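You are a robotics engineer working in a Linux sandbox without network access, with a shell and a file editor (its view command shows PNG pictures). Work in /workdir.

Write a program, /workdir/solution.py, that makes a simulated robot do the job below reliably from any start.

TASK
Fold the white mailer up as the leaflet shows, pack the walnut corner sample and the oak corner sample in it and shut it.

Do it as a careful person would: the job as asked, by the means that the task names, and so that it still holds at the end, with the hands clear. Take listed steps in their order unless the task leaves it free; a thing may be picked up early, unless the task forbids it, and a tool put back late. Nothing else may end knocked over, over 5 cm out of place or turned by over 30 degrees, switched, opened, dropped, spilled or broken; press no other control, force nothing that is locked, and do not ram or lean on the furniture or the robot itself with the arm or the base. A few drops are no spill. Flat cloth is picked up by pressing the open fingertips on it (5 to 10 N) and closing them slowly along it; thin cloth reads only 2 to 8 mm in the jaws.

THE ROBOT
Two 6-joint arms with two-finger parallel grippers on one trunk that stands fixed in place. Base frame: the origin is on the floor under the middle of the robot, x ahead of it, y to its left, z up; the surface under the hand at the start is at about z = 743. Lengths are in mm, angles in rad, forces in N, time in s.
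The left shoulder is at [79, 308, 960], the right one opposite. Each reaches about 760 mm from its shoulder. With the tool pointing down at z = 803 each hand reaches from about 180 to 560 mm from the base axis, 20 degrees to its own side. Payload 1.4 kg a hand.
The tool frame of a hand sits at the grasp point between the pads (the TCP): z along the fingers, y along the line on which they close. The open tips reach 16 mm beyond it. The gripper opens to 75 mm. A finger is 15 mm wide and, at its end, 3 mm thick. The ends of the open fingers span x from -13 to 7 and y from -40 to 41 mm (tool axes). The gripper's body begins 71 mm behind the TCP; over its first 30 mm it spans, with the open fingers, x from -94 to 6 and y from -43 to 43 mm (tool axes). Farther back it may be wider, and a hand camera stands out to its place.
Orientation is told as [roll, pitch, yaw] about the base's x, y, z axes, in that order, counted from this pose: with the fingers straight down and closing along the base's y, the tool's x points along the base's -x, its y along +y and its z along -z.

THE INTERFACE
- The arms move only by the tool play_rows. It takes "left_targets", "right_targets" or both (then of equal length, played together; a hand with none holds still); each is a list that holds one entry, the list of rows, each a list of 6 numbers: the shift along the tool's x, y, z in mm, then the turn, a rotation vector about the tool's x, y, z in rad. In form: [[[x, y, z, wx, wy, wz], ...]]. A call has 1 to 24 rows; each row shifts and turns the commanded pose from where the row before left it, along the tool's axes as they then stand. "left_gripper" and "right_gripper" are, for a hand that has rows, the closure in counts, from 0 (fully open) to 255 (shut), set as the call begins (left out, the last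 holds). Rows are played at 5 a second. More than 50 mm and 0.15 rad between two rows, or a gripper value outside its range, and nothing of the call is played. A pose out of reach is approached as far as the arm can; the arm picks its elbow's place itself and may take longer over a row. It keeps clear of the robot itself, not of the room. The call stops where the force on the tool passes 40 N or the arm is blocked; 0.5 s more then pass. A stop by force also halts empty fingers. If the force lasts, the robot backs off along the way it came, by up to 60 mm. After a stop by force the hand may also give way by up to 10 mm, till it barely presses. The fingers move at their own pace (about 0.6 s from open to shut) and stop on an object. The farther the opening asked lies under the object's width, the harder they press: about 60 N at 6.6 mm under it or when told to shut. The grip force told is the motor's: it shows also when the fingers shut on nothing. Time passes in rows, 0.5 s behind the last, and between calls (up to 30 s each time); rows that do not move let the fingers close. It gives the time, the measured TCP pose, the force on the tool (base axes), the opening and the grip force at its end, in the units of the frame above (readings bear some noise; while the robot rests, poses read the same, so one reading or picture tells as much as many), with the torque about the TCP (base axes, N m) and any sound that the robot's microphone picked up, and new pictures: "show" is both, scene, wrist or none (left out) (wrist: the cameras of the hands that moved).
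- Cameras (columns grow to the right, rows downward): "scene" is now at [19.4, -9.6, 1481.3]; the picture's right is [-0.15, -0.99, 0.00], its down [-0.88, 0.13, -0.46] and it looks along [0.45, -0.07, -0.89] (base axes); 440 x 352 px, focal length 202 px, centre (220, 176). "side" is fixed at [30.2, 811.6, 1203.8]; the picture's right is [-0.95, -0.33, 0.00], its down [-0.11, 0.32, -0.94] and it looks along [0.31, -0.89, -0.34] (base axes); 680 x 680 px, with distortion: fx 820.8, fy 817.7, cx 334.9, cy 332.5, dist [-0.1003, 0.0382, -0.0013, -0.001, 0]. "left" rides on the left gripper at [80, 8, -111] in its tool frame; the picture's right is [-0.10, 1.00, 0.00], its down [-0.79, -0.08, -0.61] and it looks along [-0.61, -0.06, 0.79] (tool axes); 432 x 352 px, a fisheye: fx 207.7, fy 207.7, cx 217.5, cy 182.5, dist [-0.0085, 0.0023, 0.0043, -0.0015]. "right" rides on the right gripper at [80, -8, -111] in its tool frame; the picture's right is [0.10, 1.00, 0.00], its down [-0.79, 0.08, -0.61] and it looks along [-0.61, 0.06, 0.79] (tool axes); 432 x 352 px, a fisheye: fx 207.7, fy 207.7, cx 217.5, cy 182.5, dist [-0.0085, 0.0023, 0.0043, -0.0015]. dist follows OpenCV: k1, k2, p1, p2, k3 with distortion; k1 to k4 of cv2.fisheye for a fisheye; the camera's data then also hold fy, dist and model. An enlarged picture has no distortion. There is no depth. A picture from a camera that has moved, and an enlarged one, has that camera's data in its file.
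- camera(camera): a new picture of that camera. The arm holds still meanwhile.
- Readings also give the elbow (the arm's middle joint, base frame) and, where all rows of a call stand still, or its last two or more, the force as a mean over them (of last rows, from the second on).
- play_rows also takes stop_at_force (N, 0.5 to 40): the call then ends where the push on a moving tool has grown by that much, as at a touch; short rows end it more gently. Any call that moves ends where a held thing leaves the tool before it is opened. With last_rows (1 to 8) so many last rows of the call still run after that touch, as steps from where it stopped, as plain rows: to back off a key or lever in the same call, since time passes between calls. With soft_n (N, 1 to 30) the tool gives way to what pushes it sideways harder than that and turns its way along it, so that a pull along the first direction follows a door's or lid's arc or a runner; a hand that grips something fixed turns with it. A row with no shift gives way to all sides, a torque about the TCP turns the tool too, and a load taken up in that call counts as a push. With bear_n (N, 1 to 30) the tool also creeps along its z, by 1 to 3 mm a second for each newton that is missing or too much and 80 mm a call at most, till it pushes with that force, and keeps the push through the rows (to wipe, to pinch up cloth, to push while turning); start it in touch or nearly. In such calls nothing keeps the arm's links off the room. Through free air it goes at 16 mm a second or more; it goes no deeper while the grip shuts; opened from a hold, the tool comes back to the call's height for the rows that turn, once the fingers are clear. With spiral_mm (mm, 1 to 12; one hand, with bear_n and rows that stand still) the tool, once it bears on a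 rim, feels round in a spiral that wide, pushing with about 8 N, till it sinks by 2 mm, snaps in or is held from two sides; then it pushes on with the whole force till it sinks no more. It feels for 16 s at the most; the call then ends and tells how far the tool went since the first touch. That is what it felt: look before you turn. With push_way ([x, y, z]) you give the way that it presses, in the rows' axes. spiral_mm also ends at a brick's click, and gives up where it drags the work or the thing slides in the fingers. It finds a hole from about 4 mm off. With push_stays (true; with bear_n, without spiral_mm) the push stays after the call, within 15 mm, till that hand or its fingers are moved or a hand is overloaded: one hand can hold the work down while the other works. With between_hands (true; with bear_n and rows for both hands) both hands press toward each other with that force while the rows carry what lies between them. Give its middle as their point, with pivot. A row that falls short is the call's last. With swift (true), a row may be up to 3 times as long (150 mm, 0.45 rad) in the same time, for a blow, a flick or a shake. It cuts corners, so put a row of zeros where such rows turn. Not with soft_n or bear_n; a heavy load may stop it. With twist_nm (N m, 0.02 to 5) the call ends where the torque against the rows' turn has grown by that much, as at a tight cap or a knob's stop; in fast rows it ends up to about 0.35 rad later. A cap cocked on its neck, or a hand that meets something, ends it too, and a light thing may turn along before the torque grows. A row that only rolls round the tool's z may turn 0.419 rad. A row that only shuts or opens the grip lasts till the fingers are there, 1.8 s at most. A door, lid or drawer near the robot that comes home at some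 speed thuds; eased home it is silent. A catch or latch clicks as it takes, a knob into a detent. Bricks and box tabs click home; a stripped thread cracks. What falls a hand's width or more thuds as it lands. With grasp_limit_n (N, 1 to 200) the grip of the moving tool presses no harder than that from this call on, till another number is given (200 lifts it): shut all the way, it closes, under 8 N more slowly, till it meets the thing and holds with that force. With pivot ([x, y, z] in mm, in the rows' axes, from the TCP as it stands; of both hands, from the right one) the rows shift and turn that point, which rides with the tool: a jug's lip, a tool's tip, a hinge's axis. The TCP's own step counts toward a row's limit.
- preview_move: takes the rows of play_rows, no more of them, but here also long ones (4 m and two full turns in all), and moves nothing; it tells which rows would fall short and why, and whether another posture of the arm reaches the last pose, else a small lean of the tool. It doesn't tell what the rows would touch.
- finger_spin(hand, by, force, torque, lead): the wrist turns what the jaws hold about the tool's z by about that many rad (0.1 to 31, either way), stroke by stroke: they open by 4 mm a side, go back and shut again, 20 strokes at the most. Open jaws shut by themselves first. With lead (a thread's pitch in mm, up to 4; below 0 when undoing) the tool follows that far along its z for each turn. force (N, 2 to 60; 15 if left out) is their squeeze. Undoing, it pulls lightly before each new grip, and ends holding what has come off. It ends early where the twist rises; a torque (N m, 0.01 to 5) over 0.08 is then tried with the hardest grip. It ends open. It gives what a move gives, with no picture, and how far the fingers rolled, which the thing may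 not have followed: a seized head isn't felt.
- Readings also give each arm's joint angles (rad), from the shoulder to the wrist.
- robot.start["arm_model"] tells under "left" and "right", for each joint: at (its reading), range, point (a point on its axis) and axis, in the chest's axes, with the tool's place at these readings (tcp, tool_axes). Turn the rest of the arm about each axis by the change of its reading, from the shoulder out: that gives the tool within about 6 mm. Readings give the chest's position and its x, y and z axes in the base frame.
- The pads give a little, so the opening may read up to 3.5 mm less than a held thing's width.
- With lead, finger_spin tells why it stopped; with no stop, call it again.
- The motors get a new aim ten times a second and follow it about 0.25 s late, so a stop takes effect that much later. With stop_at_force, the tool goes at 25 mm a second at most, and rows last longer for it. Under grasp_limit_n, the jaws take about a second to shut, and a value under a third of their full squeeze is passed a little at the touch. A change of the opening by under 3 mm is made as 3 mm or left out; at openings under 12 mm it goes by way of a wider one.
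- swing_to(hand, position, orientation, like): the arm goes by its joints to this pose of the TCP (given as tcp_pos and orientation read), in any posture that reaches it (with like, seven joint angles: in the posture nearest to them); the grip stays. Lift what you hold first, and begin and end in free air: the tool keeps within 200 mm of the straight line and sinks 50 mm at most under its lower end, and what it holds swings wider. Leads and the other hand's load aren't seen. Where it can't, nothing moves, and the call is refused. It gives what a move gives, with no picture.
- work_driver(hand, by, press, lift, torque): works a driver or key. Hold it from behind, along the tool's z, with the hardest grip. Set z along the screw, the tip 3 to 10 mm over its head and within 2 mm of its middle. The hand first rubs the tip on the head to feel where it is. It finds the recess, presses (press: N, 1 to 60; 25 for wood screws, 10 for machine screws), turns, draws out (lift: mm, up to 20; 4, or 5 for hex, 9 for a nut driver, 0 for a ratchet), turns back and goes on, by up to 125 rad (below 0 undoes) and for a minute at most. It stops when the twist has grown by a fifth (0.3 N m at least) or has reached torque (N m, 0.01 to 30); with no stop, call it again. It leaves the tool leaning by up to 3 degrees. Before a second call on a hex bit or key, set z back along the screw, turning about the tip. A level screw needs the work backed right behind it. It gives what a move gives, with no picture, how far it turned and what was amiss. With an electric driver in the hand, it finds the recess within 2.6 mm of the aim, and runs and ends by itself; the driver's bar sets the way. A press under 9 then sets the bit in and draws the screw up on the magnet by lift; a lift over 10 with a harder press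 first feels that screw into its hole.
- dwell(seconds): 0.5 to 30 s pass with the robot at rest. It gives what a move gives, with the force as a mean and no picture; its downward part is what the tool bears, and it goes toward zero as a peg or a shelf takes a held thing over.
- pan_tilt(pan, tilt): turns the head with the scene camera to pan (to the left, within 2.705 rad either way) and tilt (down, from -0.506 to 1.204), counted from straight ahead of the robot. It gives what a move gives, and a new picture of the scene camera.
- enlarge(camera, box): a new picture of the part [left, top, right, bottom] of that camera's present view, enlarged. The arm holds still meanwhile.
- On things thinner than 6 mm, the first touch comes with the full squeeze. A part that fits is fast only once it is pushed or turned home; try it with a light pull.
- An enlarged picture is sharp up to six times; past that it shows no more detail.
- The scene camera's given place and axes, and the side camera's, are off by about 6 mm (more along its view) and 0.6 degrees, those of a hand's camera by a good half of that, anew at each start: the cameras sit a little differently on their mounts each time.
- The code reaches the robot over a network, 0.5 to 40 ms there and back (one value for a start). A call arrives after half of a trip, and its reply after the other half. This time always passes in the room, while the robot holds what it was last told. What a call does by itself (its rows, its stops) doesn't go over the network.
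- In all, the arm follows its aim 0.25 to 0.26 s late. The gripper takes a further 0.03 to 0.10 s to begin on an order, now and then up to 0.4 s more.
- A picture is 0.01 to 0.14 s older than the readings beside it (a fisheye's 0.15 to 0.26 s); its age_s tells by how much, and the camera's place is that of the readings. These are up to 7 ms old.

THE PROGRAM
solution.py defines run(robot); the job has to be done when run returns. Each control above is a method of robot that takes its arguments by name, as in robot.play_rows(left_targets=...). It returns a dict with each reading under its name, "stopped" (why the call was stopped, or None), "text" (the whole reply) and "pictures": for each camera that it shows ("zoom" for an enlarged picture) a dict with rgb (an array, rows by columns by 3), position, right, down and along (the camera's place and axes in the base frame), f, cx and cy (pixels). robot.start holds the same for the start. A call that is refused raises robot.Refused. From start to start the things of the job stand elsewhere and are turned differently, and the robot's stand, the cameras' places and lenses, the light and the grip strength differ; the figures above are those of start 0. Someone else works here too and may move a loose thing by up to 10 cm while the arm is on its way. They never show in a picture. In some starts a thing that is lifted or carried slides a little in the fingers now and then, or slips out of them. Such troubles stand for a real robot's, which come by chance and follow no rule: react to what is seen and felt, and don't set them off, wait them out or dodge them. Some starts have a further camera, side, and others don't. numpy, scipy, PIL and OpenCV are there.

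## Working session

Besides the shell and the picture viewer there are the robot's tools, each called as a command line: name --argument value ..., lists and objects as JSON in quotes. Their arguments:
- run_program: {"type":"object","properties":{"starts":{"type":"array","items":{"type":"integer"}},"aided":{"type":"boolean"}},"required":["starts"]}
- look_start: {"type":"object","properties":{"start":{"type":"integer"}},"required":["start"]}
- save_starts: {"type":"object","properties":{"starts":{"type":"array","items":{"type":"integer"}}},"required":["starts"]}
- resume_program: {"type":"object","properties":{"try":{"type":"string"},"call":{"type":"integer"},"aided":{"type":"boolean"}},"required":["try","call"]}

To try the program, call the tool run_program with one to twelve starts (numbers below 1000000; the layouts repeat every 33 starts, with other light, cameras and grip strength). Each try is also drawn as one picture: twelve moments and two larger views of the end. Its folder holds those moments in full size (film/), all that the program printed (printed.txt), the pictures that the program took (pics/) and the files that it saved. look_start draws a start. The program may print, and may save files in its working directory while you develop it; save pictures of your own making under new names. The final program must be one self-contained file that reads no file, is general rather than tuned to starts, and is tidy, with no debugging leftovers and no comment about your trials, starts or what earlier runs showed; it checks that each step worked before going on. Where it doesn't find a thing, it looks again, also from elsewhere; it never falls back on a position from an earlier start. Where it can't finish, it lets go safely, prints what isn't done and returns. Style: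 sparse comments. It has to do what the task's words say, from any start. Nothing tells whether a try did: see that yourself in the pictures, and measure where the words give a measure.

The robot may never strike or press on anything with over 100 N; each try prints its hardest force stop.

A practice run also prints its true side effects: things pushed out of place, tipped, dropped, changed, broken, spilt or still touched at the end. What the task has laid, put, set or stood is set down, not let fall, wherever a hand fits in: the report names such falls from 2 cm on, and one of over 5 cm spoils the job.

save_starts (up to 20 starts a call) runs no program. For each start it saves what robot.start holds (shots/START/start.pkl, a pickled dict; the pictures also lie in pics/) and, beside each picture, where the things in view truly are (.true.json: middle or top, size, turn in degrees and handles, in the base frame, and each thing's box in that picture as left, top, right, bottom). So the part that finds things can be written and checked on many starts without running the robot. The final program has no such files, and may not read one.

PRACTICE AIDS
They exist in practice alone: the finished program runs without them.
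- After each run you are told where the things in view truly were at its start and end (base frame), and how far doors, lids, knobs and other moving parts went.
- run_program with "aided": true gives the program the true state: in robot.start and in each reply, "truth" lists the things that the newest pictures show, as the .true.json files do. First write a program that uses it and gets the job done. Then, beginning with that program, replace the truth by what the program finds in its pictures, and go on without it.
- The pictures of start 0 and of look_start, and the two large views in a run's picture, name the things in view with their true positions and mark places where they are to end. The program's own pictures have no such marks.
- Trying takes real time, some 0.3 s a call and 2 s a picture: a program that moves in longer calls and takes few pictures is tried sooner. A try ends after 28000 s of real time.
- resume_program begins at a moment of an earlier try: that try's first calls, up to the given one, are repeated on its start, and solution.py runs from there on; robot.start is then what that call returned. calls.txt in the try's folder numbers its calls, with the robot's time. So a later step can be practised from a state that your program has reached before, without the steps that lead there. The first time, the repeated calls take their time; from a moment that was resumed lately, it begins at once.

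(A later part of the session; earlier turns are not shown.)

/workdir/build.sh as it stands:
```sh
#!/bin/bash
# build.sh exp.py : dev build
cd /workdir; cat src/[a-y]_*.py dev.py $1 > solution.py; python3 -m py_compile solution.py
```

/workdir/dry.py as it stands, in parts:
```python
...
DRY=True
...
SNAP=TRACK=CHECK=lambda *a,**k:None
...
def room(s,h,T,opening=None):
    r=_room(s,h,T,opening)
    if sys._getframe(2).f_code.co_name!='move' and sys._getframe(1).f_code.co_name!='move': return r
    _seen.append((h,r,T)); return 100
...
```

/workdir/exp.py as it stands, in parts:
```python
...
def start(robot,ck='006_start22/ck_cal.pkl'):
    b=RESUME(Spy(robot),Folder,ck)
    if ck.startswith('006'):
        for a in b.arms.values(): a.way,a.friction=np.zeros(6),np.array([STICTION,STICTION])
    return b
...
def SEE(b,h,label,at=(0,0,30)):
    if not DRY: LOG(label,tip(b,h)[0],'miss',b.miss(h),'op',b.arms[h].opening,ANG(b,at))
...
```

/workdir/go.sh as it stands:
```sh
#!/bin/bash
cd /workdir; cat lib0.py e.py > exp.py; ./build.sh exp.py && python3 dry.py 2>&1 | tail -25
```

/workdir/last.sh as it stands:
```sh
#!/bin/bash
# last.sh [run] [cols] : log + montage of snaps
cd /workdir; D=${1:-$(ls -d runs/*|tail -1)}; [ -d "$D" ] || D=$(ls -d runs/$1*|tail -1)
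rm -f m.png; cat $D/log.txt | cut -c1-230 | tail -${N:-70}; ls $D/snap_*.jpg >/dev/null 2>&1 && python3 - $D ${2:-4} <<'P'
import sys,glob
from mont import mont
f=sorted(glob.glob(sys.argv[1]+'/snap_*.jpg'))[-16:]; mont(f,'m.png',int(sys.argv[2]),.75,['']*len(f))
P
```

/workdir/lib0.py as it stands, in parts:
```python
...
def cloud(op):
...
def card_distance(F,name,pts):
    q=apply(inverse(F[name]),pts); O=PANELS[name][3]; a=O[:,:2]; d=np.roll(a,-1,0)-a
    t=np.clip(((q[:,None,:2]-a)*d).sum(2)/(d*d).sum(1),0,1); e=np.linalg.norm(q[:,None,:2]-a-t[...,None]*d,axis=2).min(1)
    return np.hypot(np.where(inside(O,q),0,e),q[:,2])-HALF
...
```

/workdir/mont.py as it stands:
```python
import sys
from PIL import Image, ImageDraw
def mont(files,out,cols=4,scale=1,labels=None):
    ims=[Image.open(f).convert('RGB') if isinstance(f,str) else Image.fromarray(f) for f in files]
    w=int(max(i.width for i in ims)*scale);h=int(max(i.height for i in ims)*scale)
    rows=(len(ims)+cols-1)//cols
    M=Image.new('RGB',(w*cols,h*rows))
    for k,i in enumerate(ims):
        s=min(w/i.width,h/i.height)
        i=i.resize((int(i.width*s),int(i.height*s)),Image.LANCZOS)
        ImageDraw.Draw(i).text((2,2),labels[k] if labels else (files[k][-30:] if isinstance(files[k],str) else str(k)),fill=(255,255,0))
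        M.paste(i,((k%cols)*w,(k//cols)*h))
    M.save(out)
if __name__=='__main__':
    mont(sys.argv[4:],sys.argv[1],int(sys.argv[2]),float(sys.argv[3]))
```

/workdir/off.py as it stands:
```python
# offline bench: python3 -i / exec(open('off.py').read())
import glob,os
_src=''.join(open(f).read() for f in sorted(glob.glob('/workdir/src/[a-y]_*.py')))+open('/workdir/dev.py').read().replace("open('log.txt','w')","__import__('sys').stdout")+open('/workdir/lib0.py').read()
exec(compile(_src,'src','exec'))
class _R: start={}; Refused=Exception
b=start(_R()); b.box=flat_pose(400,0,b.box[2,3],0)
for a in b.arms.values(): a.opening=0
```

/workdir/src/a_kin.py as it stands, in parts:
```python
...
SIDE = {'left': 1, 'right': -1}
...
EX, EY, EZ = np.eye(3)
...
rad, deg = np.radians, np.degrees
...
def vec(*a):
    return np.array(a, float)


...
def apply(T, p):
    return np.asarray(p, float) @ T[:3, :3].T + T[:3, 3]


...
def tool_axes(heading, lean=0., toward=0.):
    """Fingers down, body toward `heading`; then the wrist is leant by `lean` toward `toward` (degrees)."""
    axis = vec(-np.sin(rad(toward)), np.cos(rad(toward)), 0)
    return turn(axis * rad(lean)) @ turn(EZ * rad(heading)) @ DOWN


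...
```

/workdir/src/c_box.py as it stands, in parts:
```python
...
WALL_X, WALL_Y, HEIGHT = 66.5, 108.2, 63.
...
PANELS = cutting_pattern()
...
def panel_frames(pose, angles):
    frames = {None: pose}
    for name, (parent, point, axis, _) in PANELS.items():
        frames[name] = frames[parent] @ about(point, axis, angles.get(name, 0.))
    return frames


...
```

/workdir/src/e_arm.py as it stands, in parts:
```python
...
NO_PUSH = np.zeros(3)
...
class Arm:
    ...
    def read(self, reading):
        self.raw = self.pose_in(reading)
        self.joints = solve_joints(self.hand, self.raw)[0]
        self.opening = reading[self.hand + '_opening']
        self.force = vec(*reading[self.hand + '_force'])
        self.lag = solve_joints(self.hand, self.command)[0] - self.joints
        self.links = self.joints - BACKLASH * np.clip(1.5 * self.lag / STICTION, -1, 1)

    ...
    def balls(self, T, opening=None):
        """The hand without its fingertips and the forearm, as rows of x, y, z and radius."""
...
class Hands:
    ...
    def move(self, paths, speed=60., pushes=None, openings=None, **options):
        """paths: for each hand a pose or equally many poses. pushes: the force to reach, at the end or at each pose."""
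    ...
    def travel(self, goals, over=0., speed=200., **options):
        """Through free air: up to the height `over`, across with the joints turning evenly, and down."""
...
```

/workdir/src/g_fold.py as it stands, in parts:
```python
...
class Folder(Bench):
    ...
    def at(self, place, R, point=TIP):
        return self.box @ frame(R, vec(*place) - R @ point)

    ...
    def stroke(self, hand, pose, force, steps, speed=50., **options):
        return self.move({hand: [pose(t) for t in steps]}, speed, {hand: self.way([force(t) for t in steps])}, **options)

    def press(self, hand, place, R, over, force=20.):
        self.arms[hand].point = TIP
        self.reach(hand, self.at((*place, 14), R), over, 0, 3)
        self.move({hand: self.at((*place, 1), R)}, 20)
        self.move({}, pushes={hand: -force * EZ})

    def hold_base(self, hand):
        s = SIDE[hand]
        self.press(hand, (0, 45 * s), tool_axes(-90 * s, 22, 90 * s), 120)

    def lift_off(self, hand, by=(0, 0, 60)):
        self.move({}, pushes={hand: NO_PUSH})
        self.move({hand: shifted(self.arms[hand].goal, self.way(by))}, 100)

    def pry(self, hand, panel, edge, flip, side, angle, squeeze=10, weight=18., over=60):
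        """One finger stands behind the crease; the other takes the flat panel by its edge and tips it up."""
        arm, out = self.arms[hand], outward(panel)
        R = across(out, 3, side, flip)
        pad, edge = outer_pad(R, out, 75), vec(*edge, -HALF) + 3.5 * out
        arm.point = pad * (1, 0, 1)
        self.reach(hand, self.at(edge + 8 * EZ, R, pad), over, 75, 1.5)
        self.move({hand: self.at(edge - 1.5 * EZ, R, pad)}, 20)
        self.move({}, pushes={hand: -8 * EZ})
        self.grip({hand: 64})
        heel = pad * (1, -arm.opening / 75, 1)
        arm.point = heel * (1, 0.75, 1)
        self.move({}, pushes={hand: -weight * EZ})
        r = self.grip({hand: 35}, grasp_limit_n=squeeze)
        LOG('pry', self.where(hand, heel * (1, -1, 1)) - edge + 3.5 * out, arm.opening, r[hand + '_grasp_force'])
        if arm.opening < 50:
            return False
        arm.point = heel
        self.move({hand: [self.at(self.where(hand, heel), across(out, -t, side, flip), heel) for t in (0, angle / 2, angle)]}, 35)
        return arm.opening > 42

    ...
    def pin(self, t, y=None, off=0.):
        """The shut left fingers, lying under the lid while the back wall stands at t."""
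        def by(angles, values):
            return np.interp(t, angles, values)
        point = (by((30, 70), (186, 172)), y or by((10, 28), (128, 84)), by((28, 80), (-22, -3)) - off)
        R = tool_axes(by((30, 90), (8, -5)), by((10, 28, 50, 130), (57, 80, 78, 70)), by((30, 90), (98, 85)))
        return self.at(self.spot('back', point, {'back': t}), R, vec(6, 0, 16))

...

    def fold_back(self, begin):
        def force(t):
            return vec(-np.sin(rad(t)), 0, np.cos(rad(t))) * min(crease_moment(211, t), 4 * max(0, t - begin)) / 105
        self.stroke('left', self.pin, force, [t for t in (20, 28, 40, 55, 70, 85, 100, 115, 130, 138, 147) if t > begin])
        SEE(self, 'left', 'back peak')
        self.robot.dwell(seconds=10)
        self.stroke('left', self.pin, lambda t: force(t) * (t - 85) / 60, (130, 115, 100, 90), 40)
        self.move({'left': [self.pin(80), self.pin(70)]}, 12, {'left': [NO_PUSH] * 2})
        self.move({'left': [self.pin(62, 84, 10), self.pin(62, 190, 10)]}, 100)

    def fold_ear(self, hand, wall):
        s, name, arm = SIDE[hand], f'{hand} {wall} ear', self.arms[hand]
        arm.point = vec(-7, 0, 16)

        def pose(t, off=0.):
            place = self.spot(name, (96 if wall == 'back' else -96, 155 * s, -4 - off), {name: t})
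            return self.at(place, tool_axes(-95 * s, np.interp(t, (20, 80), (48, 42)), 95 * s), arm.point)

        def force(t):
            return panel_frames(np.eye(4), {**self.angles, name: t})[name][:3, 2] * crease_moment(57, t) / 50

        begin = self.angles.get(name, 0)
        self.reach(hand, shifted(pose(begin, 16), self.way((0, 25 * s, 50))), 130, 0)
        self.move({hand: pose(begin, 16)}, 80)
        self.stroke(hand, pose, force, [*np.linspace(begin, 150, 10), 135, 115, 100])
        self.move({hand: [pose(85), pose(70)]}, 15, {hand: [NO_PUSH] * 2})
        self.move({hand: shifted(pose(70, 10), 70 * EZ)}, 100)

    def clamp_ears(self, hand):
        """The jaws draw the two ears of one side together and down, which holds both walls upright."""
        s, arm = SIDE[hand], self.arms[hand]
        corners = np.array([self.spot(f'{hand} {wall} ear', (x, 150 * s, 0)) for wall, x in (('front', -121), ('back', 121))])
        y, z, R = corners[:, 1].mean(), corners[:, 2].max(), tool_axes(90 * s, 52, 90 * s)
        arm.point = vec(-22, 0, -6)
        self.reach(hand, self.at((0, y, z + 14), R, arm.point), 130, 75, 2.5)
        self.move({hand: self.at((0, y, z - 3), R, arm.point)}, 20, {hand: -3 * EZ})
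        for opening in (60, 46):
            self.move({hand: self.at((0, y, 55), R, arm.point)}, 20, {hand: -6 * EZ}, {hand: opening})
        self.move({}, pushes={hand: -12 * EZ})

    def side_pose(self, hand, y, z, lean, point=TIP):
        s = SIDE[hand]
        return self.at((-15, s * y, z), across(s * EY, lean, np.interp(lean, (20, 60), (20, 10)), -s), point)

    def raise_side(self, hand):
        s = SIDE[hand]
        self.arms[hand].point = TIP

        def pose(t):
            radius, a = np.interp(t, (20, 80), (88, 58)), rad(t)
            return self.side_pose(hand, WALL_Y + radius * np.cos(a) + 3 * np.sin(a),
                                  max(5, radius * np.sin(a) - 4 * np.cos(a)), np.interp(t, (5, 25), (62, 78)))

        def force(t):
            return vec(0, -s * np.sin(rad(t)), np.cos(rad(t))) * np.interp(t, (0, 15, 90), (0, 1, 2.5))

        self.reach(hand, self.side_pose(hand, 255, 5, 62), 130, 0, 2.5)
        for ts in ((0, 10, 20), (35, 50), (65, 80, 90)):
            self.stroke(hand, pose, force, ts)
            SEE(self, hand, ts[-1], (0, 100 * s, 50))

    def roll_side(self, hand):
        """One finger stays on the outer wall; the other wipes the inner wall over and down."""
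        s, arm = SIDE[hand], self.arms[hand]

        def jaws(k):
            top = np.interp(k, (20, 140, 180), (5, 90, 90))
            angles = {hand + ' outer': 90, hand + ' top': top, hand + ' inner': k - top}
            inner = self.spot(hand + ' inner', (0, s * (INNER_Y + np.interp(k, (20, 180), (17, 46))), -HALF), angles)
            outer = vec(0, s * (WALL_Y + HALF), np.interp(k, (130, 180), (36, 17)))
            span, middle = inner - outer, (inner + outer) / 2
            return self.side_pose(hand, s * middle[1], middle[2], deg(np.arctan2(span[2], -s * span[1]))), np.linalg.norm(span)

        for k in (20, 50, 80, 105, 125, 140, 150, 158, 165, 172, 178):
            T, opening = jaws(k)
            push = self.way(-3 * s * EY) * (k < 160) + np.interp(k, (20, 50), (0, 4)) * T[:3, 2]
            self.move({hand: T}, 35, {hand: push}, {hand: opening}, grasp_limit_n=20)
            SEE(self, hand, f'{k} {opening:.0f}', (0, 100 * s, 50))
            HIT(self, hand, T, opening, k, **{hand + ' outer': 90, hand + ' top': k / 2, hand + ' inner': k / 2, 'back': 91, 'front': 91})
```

resume_program --try "054_start22" --call 99 --aided true

```text
start 22: the program ran to its end; ended at 285 s after 60 calls; force stops 0; side effects: none; picture: runs/055_start22/film.png
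truly, at the start (base frame, mm): white mailer middle [394.0, 32.0, 758.0], turned -81.0 degrees; walnut corner sample middle [514.0, 326.0, 766.0], turned -88.0 degrees; white mailer inside top [398.0, 32.0, 759.0], turned -81.0 degrees; oak corner sample middle [520.0, -260.0, 766.0], turned -50.0 degrees; white mailer left front ear middle [277.0, 150.0, 758.0], turned to -0.0 degrees (shut 90.0, open 0.0); white mailer left outer wall middle [372.0, 170.0, 758.0], turned to 0.0 degrees (shut 90.0, open 0.0); white mailer left wall top middle [366.0, 204.0, 758.0], turned to -0.0 degrees (shut 90.0, open 0.0); white mailer left inner wall middle [361.0, 238.0, 758.0], turned to -0.0 degrees (shut 90.0, open 0.0); white mailer front wall middle [297.0, 16.0, 758.0], turned to 0.0 degrees (shut 90.0, open 0.0); white mailer left back ear middle [468.0, 180.0, 758.0], turned to 0.0 degrees (shut 90.0, open 0.0); white mailer back wall middle [491.0, 47.0, 758.0], turned to 0.0 degrees (shut 90.0, open 0.0); white mailer right front ear middle [320.0, -117.0, 758.0], turned to -0.0 degrees (shut 90.0, open 0.0); white mailer left lid wing middle [568.0, 182.0, 758.0], turned to 0.0 degrees (shut 90.0, open 0.0); white mailer right outer wall middle [416.0, -106.0, 758.0], turned to 0.0 degrees (shut 90.0, open 0.0); white mailer lid middle [586.0, 63.0, 758.0], turned to -0.0 degrees (shut 90.0, open 0.0); packing work board middle [523.0, -49.0, 752.0], turned -81.0 degrees
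truly, at the end (base frame, mm): white mailer middle [398.0, 24.0, 758.0], turned -85.0 degrees; walnut corner sample middle [514.0, 326.0, 766.0], turned -88.0 degrees; white mailer inside top [402.0, 25.0, 759.0], turned -85.0 degrees; oak corner sample middle [520.0, -260.0, 766.0], turned -50.0 degrees; white mailer right front ear middle [338.0, -117.0, 788.0], turned to -1.0 degrees (shut 90.0, open 0.0); white mailer right outer wall middle [411.0, -115.0, 758.0], turned to 0.8 degrees (shut 90.0, open 0.0); white mailer right wall top middle [414.0, -150.0, 759.0], turned to 0.8 degrees (shut 90.0, open 0.0); white mailer left lid wing middle [468.0, 151.0, 887.0], turned to 10.0 degrees (shut 90.0, open 0.0); white mailer left back ear middle [457.0, 165.0, 788.0], turned to -1.2 degrees (shut 90.0, open 0.0); white mailer right inner wall middle [417.0, -183.0, 768.0], turned to 15.0 degrees (shut 90.0, open 0.0); white mailer front wall middle [326.0, 18.0, 789.0], turned to 79.7 degrees (shut 90.0, open 0.0); white mailer right back ear middle [497.0, -97.0, 785.0], turned to -32.7 degrees (shut 90.0, open 0.0); white mailer right lid wing middle [498.0, -87.0, 886.0], turned to -11.4 degrees (shut 90.0, open 0.0); white mailer left inner wall middle [379.0, 231.0, 766.0], turned to 15.9 degrees (shut 90.0, open 0.0); white mailer left wall top middle [382.0, 198.0, 758.0], turned to -0.4 degrees (shut 90.0, open 0.0); white mailer back wall middle [469.0, 31.0, 789.0], turned to 81.3 degrees (shut 90.0, open 0.0)
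truly, parts that move: white mailer left front ear turns from 90 (shut) to 0 (open) degrees: -0 at the start, -8.2 to -0 on the way, -1 at the end; white mailer left outer wall turns from 90 (shut) to 0 (open) degrees: 0 at the start, 0 to 0.2 on the way, 0 at the end; white mailer left wall top turns from 90 (shut) to 0 (open) degrees: -0 at the start, -0.5 to 1 on the way, -0.4 at the end; white mailer left inner wall turns from 90 (shut) to 0 (open) degrees: -0 at the start, -0 to 42.9 on the way, 15.9 at the end; white mailer front wall turns from 90 (shut) to 0 (open) degrees: 0 at the start, 0 to 138.8 on the way, 79.7 at the end; white mailer left back ear turns from 90 (shut) to 0 (open) degrees: 0 at the start, -12.3 to 0 on the way, -1.2 at the end; white mailer back wall turns from 90 (shut) to 0 (open) degrees: 0 at the start, 0 to 100.3 on the way, 81.3 at the end; white mailer right front ear turns from 90 (shut) to 0 (open) degrees: -0 at the start, -8.2 to -0 on the way, -1 at the end
```

```bash
cd /workdir && ./last.sh "" 3
```

```text
[101] look  [394.0, 31.0, 758.0] 9.0 t0 front=9 Linner=16 Rinner=15 Rtop=1
[108] 75 [-88.8  65.2  47.7] miss 5.44 op 64.6 [394.0, 31.0, 758.0] 9.0 t0 front=67 Linner=16 Rinner=15 Rtop=1
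[110] front peak [-29.2  63.9  32.7] miss 6.76 op 25.8 [394.0, 31.0, 758.0] 9.0 t0 front=138 Lfe=-4 Rfe=-4 Rinner=15 Rtop=1
[117] look  [394.0, 31.0, 758.0] 9.0 t0 front=80 Lfe=-1 Rfe=-1 Rinner=15 Rtop=1
[120] SNAP front [394.0, 31.0, 758.0] 9.0 tilt 0 front=80 Lfe=-1 Rfe=-1 Rinner=15 Rtop=1
[134] pry [-1.1  2.2 -5.4] 63.8 10.7
[136] pried [  56.5 -121.2   -4.9] miss 5.58 op 61.9 [394.0, 31.0, 758.0] 9.0 t0 back=17 Rbe=12 Rfe=-1 Rinner=15 Rtop=1
[141] look  [392.0, 28.0, 764.0] 9.0 t3 back=6 Lwing=4 lid=2 Rbe=1 Rfe=-1 Rinner=15 Router=2 Rtop=1
[142] SNAP under [392.0, 28.0, 764.0] 9.0 tilt 3 back=6 Lwing=4 lid=2 Rbe=1 Rfe=-1 Rinner=15 Router=2 Rtop=1
[150] back peak [-8.5 91.6 64.4] miss 14.87 op 0.0 [398.0, 24.0, 758.0] 5.0 t0 front=80 Lbe=-8 Lfe=-1 Lwing=10 lid=10 Rbe=-58 Rfe=-1 Rwing=-23 Router=1 Rtop=1
[156] look  [398.0, 24.0, 758.0] 5.0 t0 back=81 front=80 Lbe=-1 Linner=16 Lwing=10 Rbe=-33 Rfe=-1 Rinner=15 Router=1 Rtop=1
[159] SNAP back [398.0, 24.0, 758.0] 5.0 tilt 0 back=81 front=80 Lbe=-1 Linner=16 Lwing=10 Rbe=-33 Rfe=-1 Rinner=15 Rwing=-11 Router=1 Rtop=1
```

```bash
cd /workdir && cat >> lib0.py <<'E'
def clear(b,h,T,op,states,skip=('base',),tipl=0):
    P,k=cloud(op); P=apply(T,P[P[:,2]<=16-tipl]); B=b.arms[h].balls(T,op)[-7:]; best=(99,'')
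    for st in states:
        F=panel_frames(b.box,{**b.angles,**st})
        for n in PANELS:
            if n not in skip: best=min(best,(min(card_distance(F,n,P).min(),(card_distance(F,n,B[:,:3])-B[:,3]).min()),n))
    return best
E
cat > t.py <<'E'
exec(open('off.py').read())
from multiprocessing import Pool
b.angles={'front':80,'right inner':16}
st=[{'back':t} for t in (80,95,105,112,118,124,130,135,140)]
skip=[n for n in PANELS if n.startswith('left')]+['base','right top']
def f(p):
    x,y,hd,ln,tw=p; T=b.at((x,y,1),tool_axes(hd,ln,tw)); r=b.room(R,T,0)
    if r<3: return -99,'',p
    return *clear(b,R,T,0,st,skip,12),p
rng=np.random.default_rng(0)
ps=[tuple(int(v) for v in rng.uniform((-55,-102,-150,35,-125),(-10,-90,60,72,-70))) for _ in range(3000)]
with Pool() as P: r=sorted(P.map(f,ps))[::-1]
for x in r[:12]: print(round(x[0],1),*x[1:])
E
nproc; time python3 t.py
```

```text
2
0.6 right wing (-20, -100, -22, 57, -122)
0.4 right wing (-14, -92, -18, 61, -120)
0.3 right wing (-49, -98, 0, 58, -92)
0.1 right wing (-24, -94, -20, 59, -114)
0.0 right wing (-48, -101, 12, 59, -88)
-0.1 right wing (-49, -91, 1, 62, -103)
-0.3 right inner (-24, -91, -7, 63, -115)
-0.4 right inner (-18, -100, -29, 58, -123)
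-0.4 right wing (-25, -93, -15, 60, -121)
-0.5 right wing (-17, -90, -13, 61, -108)
-0.5 right inner (-18, -101, -37, 53, -120)
-0.5 right wing (-23, -91, -16, 57, -117)
real	0m34.550s
user	1m3.841s
sys	0m2.838s
```

```bash
cd /workdir && python3 - <<'P'
s=open('src/g_fold.py').read()
a=s.index("    def fold_back"); b=s.index("    def fold_ear")
s=s[:a]+'''    def push_back(self, begin, end):
        def force(t):
            return vec(-np.sin(rad(t)), 0, np.cos(rad(t))) * np.interp(t - begin, (0, 40), (0.8, 2.4))
        self.stroke('left', self.pin, force, np.linspace(begin, end, 10)[1:])
        SEE(self, 'left', 'back peak')

    def fold_back(self):
        self.hold_base('right')
        self.push_back(14, 88)
        self.move({'left': [self.pin(t) for t in (70, 55, 42)]}, 80, {'left': NO_PUSH})
        self.lift_off('right')
        self.press('right', (-20, -163), tool_axes(0, 35, -90), 90, 24)
        self.look()
        self.push_back(42, 146)
        self.robot.dwell(seconds=10)
        self.move({'left': [self.pin(t) for t in (130, 115, 100, 88)]}, 40, {'left': NO_PUSH})
        self.move({'left': [self.pin(80), self.pin(70)]}, 12)
        self.move({'left': [self.pin(62, 84, 10), self.pin(62, 190, 10)]}, 100)

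'''+s[b:]
open('src/g_fold.py','w').write(s)
P
cat > e.py <<'E'
def run(robot):
    b=start(robot,'055_start22/ck_142.pkl')
    D=lambda **k: DRY and b.angles.update({a.replace('_',' '):v for a,v in k.items()})
    b.fold_back(); b.look(); D(back=78); b.lift_off(R); SNAP(b,'back')
    b.hold_base(R); b.look()
    for w in ('back','front'): b.fold_ear(L,w)
    b.look(); D(left_back_ear=75,left_front_ear=75); b.lift_off(R,(0,-40,110)); b.hold_base(L)
    for w in ('back','front'): b.fold_ear(R,w)
    b.look(); D(right_back_ear=75,right_front_ear=75); SNAP(b,'ears')
    b.lift_off(L,(0,40,110)); b.hold_base(R); b.look(); b.raise_side(L); SNAP(b,'raised')
E
./go.sh
```

```text
TIGHT ['run:1063', 'hold_base:746', 'press:740', 'reach:731', 'travel:602'] left joint 217 slab 175 board 84 gap 23 [-33.  31. 110.  22. -15.  46.] [-0. 45. 14.]
TIGHT ['run:1063', 'hold_base:746', 'press:741'] left joint 220 slab 175 board 71 gap 30 [-33.  33. 111.  19. -15.  46.] [-0. 45.  1.]
TIGHT ['run:1066', 'hold_base:746', 'press:740', 'reach:731', 'travel:602'] right joint 161 slab 188 board 84 gap 23 [ 37.  40.  94.  33.  20. -56.] [  0. -45.  14.]
dry ok
```

```bash
cd /workdir && python3 - <<'P'
s=open('src/g_fold.py').read()
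s=s.replace('''    def pry(self''','''    def stand_by(self, hand):
        s = SIDE[hand]
        if self.arms[hand].push.any():
            self.move({}, pushes={hand: NO_PUSH})
        self.travel({hand: self.at((-30, 230 * s, 130), tool_axes(-90 * s, 22, 90 * s))}, self.table + 110)

    def pry(self''',1)
open('src/g_fold.py','w').write(s)
P
sed -i 's/b.lift_off(R,(0,-40,110))/b.stand_by(R)/; s/b.lift_off(L,(0,40,110))/b.stand_by(L)/' e.py; ./go.sh
```

```text
dry ok
```

resume_program --try "055_start22" --call 142 --aided true

```text
start 22: the program ran to its end; ended at 397 s after 91 calls; force stops 0; side effects: sample mailer is still touched; sample mailer left side is still touched; picture: runs/056_start22/film.png
truly, at the start (base frame, mm): white mailer middle [394.0, 32.0, 758.0], turned -81.0 degrees; walnut corner sample middle [514.0, 326.0, 766.0], turned -88.0 degrees; white mailer inside top [398.0, 32.0, 759.0], turned -81.0 degrees; oak corner sample middle [520.0, -260.0, 766.0], turned -50.0 degrees; white mailer left front ear middle [277.0, 150.0, 758.0], turned to -0.0 degrees (shut 90.0, open 0.0); white mailer left outer wall middle [372.0, 170.0, 758.0], turned to 0.0 degrees (shut 90.0, open 0.0); white mailer left wall top middle [366.0, 204.0, 758.0], turned to -0.0 degrees (shut 90.0, open 0.0); white mailer left inner wall middle [361.0, 238.0, 758.0], turned to -0.0 degrees (shut 90.0, open 0.0); white mailer front wall middle [297.0, 16.0, 758.0], turned to 0.0 degrees (shut 90.0, open 0.0); white mailer left back ear middle [468.0, 180.0, 758.0], turned to 0.0 degrees (shut 90.0, open 0.0); white mailer back wall middle [491.0, 47.0, 758.0], turned to 0.0 degrees (shut 90.0, open 0.0); white mailer right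 front ear middle [320.0, -117.0, 758.0], turned to -0.0 degrees (shut 90.0, open 0.0); white mailer left lid wing middle [568.0, 182.0, 758.0], turned to 0.0 degrees (shut 90.0, open 0.0); white mailer right outer wall middle [416.0, -106.0, 758.0], turned to 0.0 degrees (shut 90.0, open 0.0); white mailer lid middle [586.0, 63.0, 758.0], turned to -0.0 degrees (shut 90.0, open 0.0); packing work board middle [523.0, -49.0, 752.0], turned -81.0 degrees
truly, at the end (base frame, mm): white mailer middle [393.0, 25.0, 758.0], turned -82.0 degrees; walnut corner sample middle [514.0, 326.0, 766.0], turned -88.0 degrees; white mailer inside top [396.0, 25.0, 759.0], turned -82.0 degrees; oak corner sample middle [520.0, -260.0, 766.0], turned -50.0 degrees; white mailer left wall top middle [378.0, 132.0, 824.0], turned to 1.2 degrees (shut 90.0, open 0.0); white mailer left outer wall middle [378.0, 132.0, 790.0], turned to 90.3 degrees (shut 90.0, open 0.0); white mailer left front ear middle [332.0, 123.0, 796.0], turned to 89.9 degrees (shut 90.0, open 0.0); white mailer left inner wall middle [379.0, 122.0, 857.0], turned to 17.7 degrees (shut 90.0, open 0.0); white mailer left back ear middle [427.0, 135.0, 797.0], turned to 90.0 degrees (shut 90.0, open 0.0); white mailer right front ear middle [360.0, -93.0, 795.0], turned to 74.5 degrees (shut 90.0, open 0.0); white mailer right back ear middle [458.0, -82.0, 796.0], turned to 70.3 degrees (shut 90.0, open 0.0); white mailer right outer wall middle [411.0, -114.0, 758.0], turned to 0.0 degrees (shut 90.0, open 0.0); white mailer front wall middle [318.0, 15.0, 788.0], turned to 73.2 degrees (shut 90.0, open 0.0); white mailer back wall middle [469.0, 35.0, 788.0], turned to 69.4 degrees (shut 90.0, open 0.0);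 white mailer right wall top middle [416.0, -148.0, 758.0], turned to 1.3 degrees (shut 90.0, open 0.0); packing work board middle [523.0, -49.0, 752.0], turned -81.0 degrees
truly, parts that move: white mailer left front ear turns from 90 (shut) to 0 (open) degrees: -0 at the start, -8.2 to 115.8 on the way, 89.9 at the end; white mailer left outer wall turns from 90 (shut) to 0 (open) degrees: 0 at the start, 0 to 90.3 on the way, 90.3 at the end; white mailer left wall top turns from 90 (shut) to 0 (open) degrees: -0 at the start, -0.4 to 4.3 on the way, 1.2 at the end; white mailer left inner wall turns from 90 (shut) to 0 (open) degrees: -0 at the start, -0 to 22.7 on the way, 17.7 at the end; white mailer front wall turns from 90 (shut) to 0 (open) degrees: 0 at the start, 0 to 138.8 on the way, 73.2 at the end; white mailer left back ear turns from 90 (shut) to 0 (open) degrees: 0 at the start, -8.4 to 115.2 on the way, 90 at the end; white mailer back wall turns from 90 (shut) to 0 (open) degrees: 0 at the start, 0 to 86.5 on the way, 69.4 at the end; white mailer right front ear turns from 90 (shut) to 0 (open) degrees: -0 at the start, -8.2 to 115.2 on the way, 74.5 at the end
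```

```bash
cd /workdir && ./last.sh "" 3
```

```text
[150] back peak [ 86.5  91.6 103.1] miss 15.57 op 0.0 [394.0, 26.0, 758.0] 7.0 t0 back=81 front=80 Lwing=12 lid=2 Rbe=1 Rfe=-1 Router=1 Rtop=1
[160] look  [393.0, 25.0, 759.0] 8.0 t1 back=39 front=80 Lwing=14 lid=1 Rbe=1 Rfe=-1 Rinner=15 Router=1 Rtop=1
[163] back peak [-19.3  84.7  65.6] miss 4.06 op 0.0 [393.0, 25.0, 758.0] 8.0 t0 Lbe=-3 Lfe=-1 Lwing=11 lid=12 Rbe=-4 Rfe=-1 Rinner=15 Rtop=1
[169] look  [392.0, 25.0, 758.0] 8.0 t0 front=80 Lbe=-1 Linner=16 Lwing=11 Rbe=-1 Rfe=-1 Rinner=15 Rtop=1
[172] SNAP back [392.0, 25.0, 758.0] 8.0 tilt 0 Lbe=-1 Linner=16 Lwing=11 Rbe=-1 Rfe=-1 Rinner=15 Rtop=1
[178] look  [392.0, 25.0, 758.0] 8.0 t0 back=81 front=80 Lbe=-1 Lwing=11 lid=1 Rbe=-1 Rfe=-1 Rinner=15 Rtop=1
[192] look  [392.0, 25.0, 758.0] 8.0 t0 back=71 front=75 Lbe=70 Lfe=73 Linner=16 Rbe=-1 Rfe=-1 Rtop=1
[212] look  [392.0, 25.0, 758.0] 8.0 t0 back=70 front=73 Lbe=70 Lfe=73 Rbe=70 Rfe=74 Rinner=15 Rtop=1
[213] SNAP ears [392.0, 25.0, 758.0] 8.0 tilt 0 back=70 front=73 Lbe=70 Lfe=73 Rbe=70 Rfe=74 Rinner=15 Rtop=1
[222] look  [392.0, 25.0, 758.0] 8.0 t0 back=70 front=73 Linner=16 lid=1 Rbe=70 Rfe=74 Rinner=15 Rtop=1
[228] 20 [-13.9 191.9  22.2] miss 4.28 op 0.0 [393.0, 25.0, 758.0] 8.0 t0 back=70 front=73 Lbe=70 Lfe=73 Linner=23 Louter=12 Ltop=4 Rbe=70 Rfe=74 Rtop=1
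[230] 50 [-14.  159.5  51.9] miss 2.71 op 0.0 [393.0, 25.0, 758.0] 8.0 t0 back=70 front=73 Lbe=70 Lfe=73 Linner=20 Louter=47 Ltop=4 Rbe=70 Rfe=74 Rtop=1
[232] 90 [-17.3 110.7  60. ] miss 3.05 op 0.0 [393.0, 25.0, 758.0] 8.0 t0 back=69 front=73 Lbe=90 Lfe=90 Linner=18 Louter=90 Ltop=1 Rbe=70 Rfe=74 Rtop=1
[233] SNAP raised [393.0, 25.0, 758.0] 8.0 tilt 0 back=69 front=73 Lbe=90 Lfe=90 Linner=18 Louter=90 Ltop=1 Rbe=70 Rfe=74 Rtop=1
```

View /workdir/m.png

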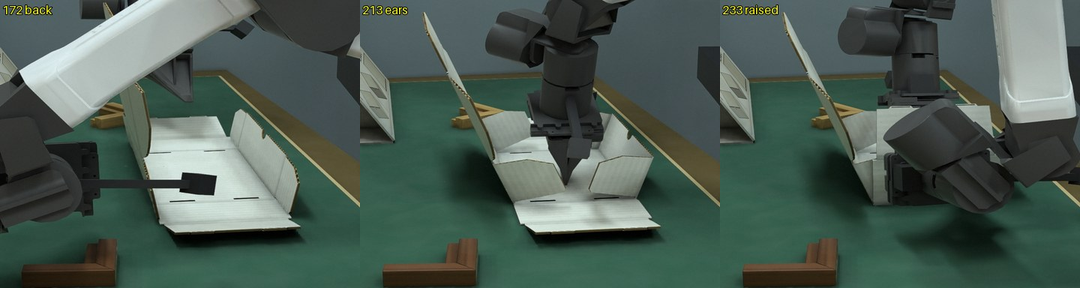

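```bash
cd /workdir
python3 - <<'P'
s=open('src/g_fold.py').read()
a=s.index("    def raise_side"); b=s.index("    def roll_side")
s=s[:a]+'''    def behind_side(self, hand, t):
        radius, a = np.interp(t, (20, 80), (88, 58)), rad(t)
        return self.side_pose(hand, WALL_Y + radius * np.cos(a) + 3 * np.sin(a),
                              max(5, radius * np.sin(a) - 4 * np.cos(a)), np.interp(t, (5, 25), (62, 78)))

    def raise_side(self, hand, begin):
        def force(t):
            return vec(0, -SIDE[hand] * np.sin(rad(t)), np.cos(rad(t))) * np.interp(t, (begin, begin + 15, 90), (0, 1, 2.5))
        self.stroke(hand, lambda t: self.behind_side(hand, t), force, np.linspace(begin, 90, 9))
        SEE(self, hand, 'raised', (0, 100 * SIDE[hand], 50))

'''+s[b:]
open('src/g_fold.py','w').write(s)
P
cat > e.py <<'E'
def run(robot):
    b=start(robot,'056_start22/ck_233.pkl')
    b.move({L:[b.behind_side(L,t) for t in (70,50,35)]},60,{L:NO_PUSH})
    b.lift_off(R,(0,0,110)); b.look(); b.clamp_ears(R); b.look(); SNAP(b,'clamp')
    b.raise_side(L,35); SNAP(b,'raised'); b.roll_side(L); SNAP(b,'rolled')
E
./go.sh
```

```text
   hit 80 palm/Lwing:2
   hit 105 palm/Lwing:2
   hit 150 fing/Louter:1 fing/Ltop:1
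   hit 158 fing/Louter:-1 fing/Ltop:-0
   hit 165 fing/Louter:-1 fing/Ltop:-1
   hit 172 fing/Louter:-1 fing/Ltop:-1
   hit 178 fing/Lfrontear:3 fing/Louter:-0 fing/Ltop:-0 fing/Linner:2
dry ok
```

resume_program --try "056_start22" --call 233 --aided true

```text
start 22: the program ran to its end; ended at 433 s after 42 calls; force stops 0; side effects: sample mailer right front ear is still touched; sample mailer right back ear is still touched; sample mailer left roll is still touched; sample mailer left inner is still touched; picture: runs/057_start22/film.png
truly, at the start (base frame, mm): white mailer middle [394.0, 32.0, 758.0], turned -81.0 degrees; walnut corner sample middle [514.0, 326.0, 766.0], turned -88.0 degrees; white mailer inside top [398.0, 32.0, 759.0], turned -81.0 degrees; oak corner sample middle [520.0, -260.0, 766.0], turned -50.0 degrees; white mailer left front ear middle [277.0, 150.0, 758.0], turned to -0.0 degrees (shut 90.0, open 0.0); white mailer left outer wall middle [372.0, 170.0, 758.0], turned to 0.0 degrees (shut 90.0, open 0.0); white mailer left wall top middle [366.0, 204.0, 758.0], turned to -0.0 degrees (shut 90.0, open 0.0); white mailer left inner wall middle [361.0, 238.0, 758.0], turned to -0.0 degrees (shut 90.0, open 0.0); white mailer front wall middle [297.0, 16.0, 758.0], turned to 0.0 degrees (shut 90.0, open 0.0); white mailer left back ear middle [468.0, 180.0, 758.0], turned to 0.0 degrees (shut 90.0, open 0.0); white mailer back wall middle [491.0, 47.0, 758.0], turned to 0.0 degrees (shut 90.0, open 0.0); white mailer right front ear middle [320.0, -117.0, 758.0], turned to -0.0 degrees (shut 90.0, open 0.0); white mailer left lid wing middle [568.0, 182.0, 758.0], turned to 0.0 degrees (shut 90.0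, open 0.0); white mailer right outer wall middle [416.0, -106.0, 758.0], turned to 0.0 degrees (shut 90.0, open 0.0); white mailer lid middle [586.0, 63.0, 758.0], turned to -0.0 degrees (shut 90.0, open 0.0); packing work board middle [523.0, -49.0, 752.0], turned -81.0 degrees
truly, at the end (base frame, mm): white mailer middle [397.0, 20.0, 758.0], turned -84.0 degrees; walnut corner sample middle [514.0, 326.0, 766.0], turned -88.0 degrees; white mailer inside top [401.0, 20.0, 759.0], turned -84.0 degrees; oak corner sample middle [520.0, -260.0, 766.0], turned -50.0 degrees; white mailer left outer wall middle [387.0, 123.0, 789.0], turned to 98.9 degrees (shut 90.0, open 0.0); white mailer left wall top middle [388.0, 117.0, 824.0], turned to 5.8 degrees (shut 90.0, open 0.0); white mailer right front ear middle [364.0, -96.0, 794.0], turned to 77.2 degrees (shut 90.0, open 0.0); white mailer left inner wall middle [390.0, 99.0, 853.0], turned to 18.3 degrees (shut 90.0, open 0.0); white mailer right back ear middle [453.0, -87.0, 794.0], turned to 75.9 degrees (shut 90.0, open 0.0); white mailer left front ear middle [333.0, 93.0, 791.0], turned to 148.0 degrees (shut 90.0, open 0.0); white mailer left back ear middle [445.0, 106.0, 792.0], turned to 142.5 degrees (shut 90.0, open 0.0); white mailer right outer wall middle [411.0, -120.0, 758.0], turned to 0.8 degrees (shut 90.0, open 0.0); white mailer right wall top middle [414.0, -154.0, 759.0], turned to 1.2 degrees (shut 90.0, open 0.0); white mailer right lid wing middle [505.0, -91.0, 884.0], turned to 0.0 degrees (shut 90.0, open 0.0); white mailer left lid wing middle [477.0, 148.0, 885.0], turned to 11.3 degrees (shut 90.0, open 0.0); white mailer front wall middle [325.0, 13.0, 788.0], turned to 78.0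 degrees (shut 90.0, open 0.0)
truly, parts that move: white mailer left front ear turns from 90 (shut) to 0 (open) degrees: -0 at the start, -1 to 158.5 on the way, 148 at the end; white mailer left outer wall turns from 90 (shut) to 0 (open) degrees: 0 at the start, 0 to 100.1 on the way, 98.9 at the end; white mailer left wall top turns from 90 (shut) to 0 (open) degrees: -0 at the start, -0.4 to 7.2 on the way, 5.8 at the end; white mailer left inner wall turns from 90 (shut) to 0 (open) degrees: -0 at the start, -0 to 22.7 on the way, 18.3 at the end; white mailer front wall turns from 90 (shut) to 0 (open) degrees: 0 at the start, 0 to 80.2 on the way, 78 at the end; white mailer left back ear turns from 90 (shut) to 0 (open) degrees: 0 at the start, -8.4 to 148.8 on the way, 142.5 at the end; white mailer back wall turns from 90 (shut) to 0 (open) degrees: 0 at the start, 0 to 86.5 on the way, 69.4 at the end; white mailer right front ear turns from 90 (shut) to 0 (open) degrees: -0 at the start, -1 to 115.2 on the way, 77.2 at the end
```

```bash
cd /workdir && ./last.sh "" 3
```

```text
[238] look  [393.0, 25.0, 758.0] 8.0 t0 back=69 front=73 Lbe=70 Lfe=73 Linner=18 Louter=42 Ltop=1 lid=1 Rbe=70 Rfe=74
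[248] look  [393.0, 25.0, 758.0] 8.0 t0 front=80 Lbe=70 Lfe=74 Linner=18 Louter=38 Ltop=1 Rbe=72 Rfe=75 Rinner=15 Rtop=1
[249] SNAP clamp [393.0, 25.0, 758.0] 8.0 tilt 0 front=80 Lbe=70 Lfe=74 Linner=18 Louter=38 Ltop=1 Rbe=72 Rfe=75 Rinner=15 Rtop=1
[251] raised [-21.1 110.3  60.3] miss 6.53 op 0.0 [393.0, 25.0, 758.0] 8.0 t0 Lbe=91 Lfe=92 Linner=18 Lwing=11 Louter=91 Ltop=1 Rbe=71 Rfe=74 Rinner=15 Rtop=1
[252] SNAP raised [393.0, 25.0, 758.0] 8.0 tilt 0 Lbe=91 Lfe=92 Linner=18 Lwing=11 Louter=91 Ltop=1 Rbe=71 Rfe=74 Rinner=15 Rtop=1
[254] 20 51 [-20.8 105.9  57.7] miss 6.8 op 50.9 [393.0, 24.0, 769.0] 8.0 t6 front=80 Lbe=90 Lfe=90 Linner=18 Louter=90 Ltop=1 Rbe=72 Rfe=75 Rinner=15 Router=6 Rtop=1
[256] 50 53 [-6.8 97.8 76.3] miss 18.01 op 54.0 [393.0, 23.0, 779.0] 7.0 t11 front=80 Lbe=114 Lfe=130 Linner=18 Louter=95 Ltop=1 Rbe=74 Rfe=78 Rinner=15 Router=11 Rtop=1
[258] 80 51 [ 15.4 100.6  78.1] miss 38.92 op 50.5 [394.0, 23.0, 776.0] 7.0 t10 Lbe=142 Lfe=158 Linner=18 Lwing=11 Louter=99 Ltop=5 Rbe=74 Rfe=78 Rinner=15 Router=10 Rtop=1
[260] 105 46 [ 19.  114.   52.5] miss 41.91 op 45.6 [397.0, 20.0, 758.0] 6.0 t0 front=78 Lbe=148 Lfe=156 Linner=18 Lwing=11 Louter=100 Ltop=3 Rbe=75 Rfe=76 Router=1 Rtop=1
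[262] 125 39 [ 18.6 112.8  58.5] miss 44.16 op 40.7 [397.0, 20.0, 758.0] 6.0 t0 front=78 Lbe=149 Lfe=157 Linner=18 Lwing=11 Louter=100 Ltop=2 Rbe=76 Rfe=77 Router=1 Rtop=1
[264] 140 34 [ 19.3 110.5  61.8] miss 48.06 op 35.3 [397.0, 20.0, 758.0] 6.0 t0 front=78 Lbe=149 Lfe=156 Linner=18 Lwing=11 Louter=100 Ltop=4 Rbe=76 Rfe=77 Router=1 Rtop=1
[266] 150 30 [ 19.7 108.6  62.2] miss 50.24 op 30.0 [397.0, 20.0, 758.0] 6.0 t0 front=78 Lbe=148 Lfe=156 Linner=18 Lwing=11 Louter=100 Ltop=6 Rbe=76 Rfe=77 Router=1 Rtop=1
[268] 158 25 [ 19.3 108.9  53.2] miss 45.85 op 24.7 [397.0, 20.0, 758.0] 6.0 t0 front=78 Lbe=149 Lfe=152 Linner=17 Lwing=11 Louter=100 Ltop=7 Rbe=76 Rfe=77 Router=1 Rtop=1
[270] 165 21 [ 16.7 115.   40.1] miss 39.62 op 19.8 [397.0, 20.0, 758.0] 6.0 t0 front=78 Lbe=145 Lfe=150 Linner=17 Lwing=11 Louter=99 Ltop=7 Rbe=76 Rfe=77 Router=1 Rtop=1
[272] 172 16 [ 12.6 118.3  33.4] miss 35.01 op 15.2 [397.0, 20.0, 758.0] 6.0 t0 front=78 Lbe=145 Lfe=150 Linner=18 Lwing=11 Louter=99 Ltop=7 Rbe=76 Rfe=77 Router=1 Rtop=1
[274] 178 11 [ 11.6 116.7  29.8] miss 31.8 op 10.6 [397.0, 20.0, 758.0] 6.0 t0 front=78 Lbe=142 Lfe=148 Linner=18 Lwing=11 Louter=99 Ltop=6 Rbe=76 Rfe=77 Router=1 Rtop=1
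[275] SNAP rolled [397.0, 20.0, 758.0] 6.0 tilt 0 front=78 Lbe=142 Lfe=148 Linner=18 Lwing=11 Louter=99 Ltop=6 Rbe=76 Rfe=77 Router=1 Rtop=1
```

View /workdir/m.png

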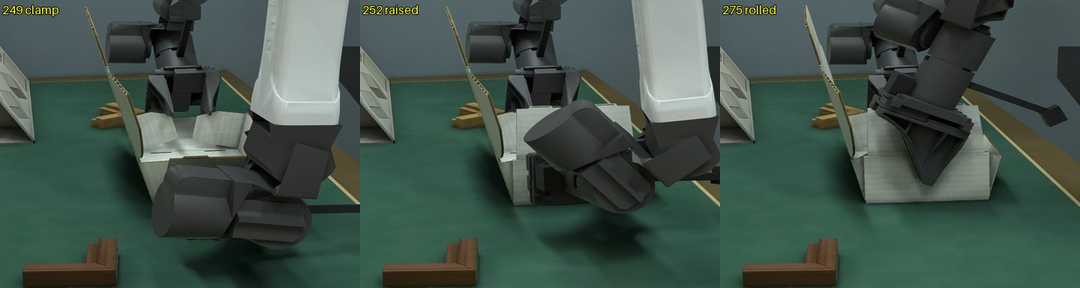

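```bash
cd /workdir && python3 - <<'P'
s=open('src/g_fold.py').read()
a=s.index("        for opening in (60, 46):"); b=s.index("    def side_pose")
s=s[:a]+'''        SEE(self, hand, 'on')
        for opening, y in ((62, 112), (50, 105), (40, 98), (32, 92), (30, 86)):
            self.move({hand: self.at((0, y * s, min(z, 42 + opening / 3)), R, arm.point)}, 20, {hand: -8 * EZ}, {hand: opening})
            SEE(self, hand, opening, (20, 0, 30))
        self.move({}, pushes={hand: -22 * EZ})

'''+s[b:]
open('src/g_fold.py','w').write(s)
P
cat > e.py <<'E'
def run(robot):
    b=start(robot,'057_start22/ck_238.pkl')
    b.clamp_ears(R); b.look(); SNAP(b,'clamp',at=(0,-80,50),half=110)
    b.raise_side(L,35); SNAP(b,'raised')
E
./go.sh
```

```text
dry ok
```

resume_program --try "057_start22" --call 238 --aided true

```text
start 22: the program ran to its end; ended at 421 s after 23 calls; force stops 0; side effects: sample mailer left side is still touched; sample mailer right front ear is still touched; sample mailer right back ear is still touched; picture: runs/058_start22/film.png
truly, at the start (base frame, mm): white mailer middle [394.0, 32.0, 758.0], turned -81.0 degrees; walnut corner sample middle [514.0, 326.0, 766.0], turned -88.0 degrees; white mailer inside top [398.0, 32.0, 759.0], turned -81.0 degrees; oak corner sample middle [520.0, -260.0, 766.0], turned -50.0 degrees; white mailer left front ear middle [277.0, 150.0, 758.0], turned to -0.0 degrees (shut 90.0, open 0.0); white mailer left outer wall middle [372.0, 170.0, 758.0], turned to 0.0 degrees (shut 90.0, open 0.0); white mailer left wall top middle [366.0, 204.0, 758.0], turned to -0.0 degrees (shut 90.0, open 0.0); white mailer left inner wall middle [361.0, 238.0, 758.0], turned to -0.0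 degrees (shut 90.0, open 0.0); white mailer front wall middle [297.0, 16.0, 758.0], turned to 0.0 degrees (shut 90.0, open 0.0); white mailer left back ear middle [468.0, 180.0, 758.0], turned to 0.0 degrees (shut 90.0, open 0.0); white mailer back wall middle [491.0, 47.0, 758.0], turned to 0.0 degrees (shut 90.0, open 0.0); white mailer right front ear middle [320.0, -117.0, 758.0], turned to -0.0 degrees (shut 90.0, open 0.0); white mailer left lid wing middle [568.0, 182.0, 758.0], turned to 0.0 degrees (shut 90.0, open 0.0); white mailer right outer wall middle [416.0, -106.0, 758.0], turned to 0.0 degrees (shut 90.0, open 0.0); white mailer lid middle [586.0, 63.0, 758.0], turned to -0.0 degrees (shut 90.0, open 0.0); packing work board middle [523.0, -49.0, 752.0], turned -81.0 degrees
truly, at the end (base frame, mm): white mailer middle [393.0, 25.0, 758.0], turned -82.0 degrees; walnut corner sample middle [514.0, 326.0, 766.0], turned -88.0 degrees; white mailer inside top [397.0, 25.0, 759.0], turned -82.0 degrees; oak corner sample middle [520.0, -260.0, 766.0], turned -50.0 degrees; white mailer left wall top middle [378.0, 132.0, 824.0], turned to 1.1 degrees (shut 90.0, open 0.0); white mailer left outer wall middle [378.0, 132.0, 790.0], turned to 90.1 degrees (shut 90.0, open 0.0); white mailer left front ear middle [343.0, 124.0, 787.0], turned to 89.7 degrees (shut 90.0, open 0.0); white mailer left inner wall middle [379.0, 122.0, 857.0], turned to 17.5 degrees (shut 90.0, open 0.0); white mailer right front ear middle [363.0, -67.0, 787.0], turned to 125.6 degrees (shut 90.0, open 0.0); white mailer right back ear middle [446.0, -61.0, 790.0], turned to 114.1 degrees (shut 90.0, open 0.0); white mailer left back ear middle [417.0, 134.0, 790.0],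 turned to 89.7 degrees (shut 90.0, open 0.0); white mailer front wall middle [328.0, 16.0, 789.0], turned to 92.0 degrees (shut 90.0, open 0.0); white mailer back wall middle [461.0, 34.0, 789.0], turned to 86.1 degrees (shut 90.0, open 0.0); white mailer right outer wall middle [411.0, -114.0, 758.0], turned to 0.1 degrees (shut 90.0, open 0.0); white mailer left lid wing middle [447.0, 153.0, 887.0], turned to 11.3 degrees (shut 90.0, open 0.0); white mailer lid middle [468.0, 35.0, 886.0], turned to -0.5 degrees (shut 90.0, open 0.0)
truly, parts that move: white mailer left front ear turns from 90 (shut) to 0 (open) degrees: -0 at the start, -0 to 89.9 on the way, 89.7 at the end; white mailer left outer wall turns from 90 (shut) to 0 (open) degrees: 0 at the start, 0 to 90.3 on the way, 90.1 at the end; white mailer left wall top turns from 90 (shut) to 0 (open) degrees: -0 at the start, -0 to 1.2 on the way, 1.1 at the end; white mailer left inner wall turns from 90 (shut) to 0 (open) degrees: -0 at the start, -0 to 17.7 on the way, 17.5 at the end; white mailer front wall turns from 90 (shut) to 0 (open) degrees: 0 at the start, 0 to 92 on the way, 92 at the end; white mailer left back ear turns from 90 (shut) to 0 (open) degrees: 0 at the start, 0 to 90 on the way, 89.7 at the end; white mailer back wall turns from 90 (shut) to 0 (open) degrees: 0 at the start, 0 to 86.1 on the way, 86.1 at the end; white mailer right front ear turns from 90 (shut) to 0 (open) degrees: -0 at the start, -0 to 125.6 on the way, 125.6 at the end
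```

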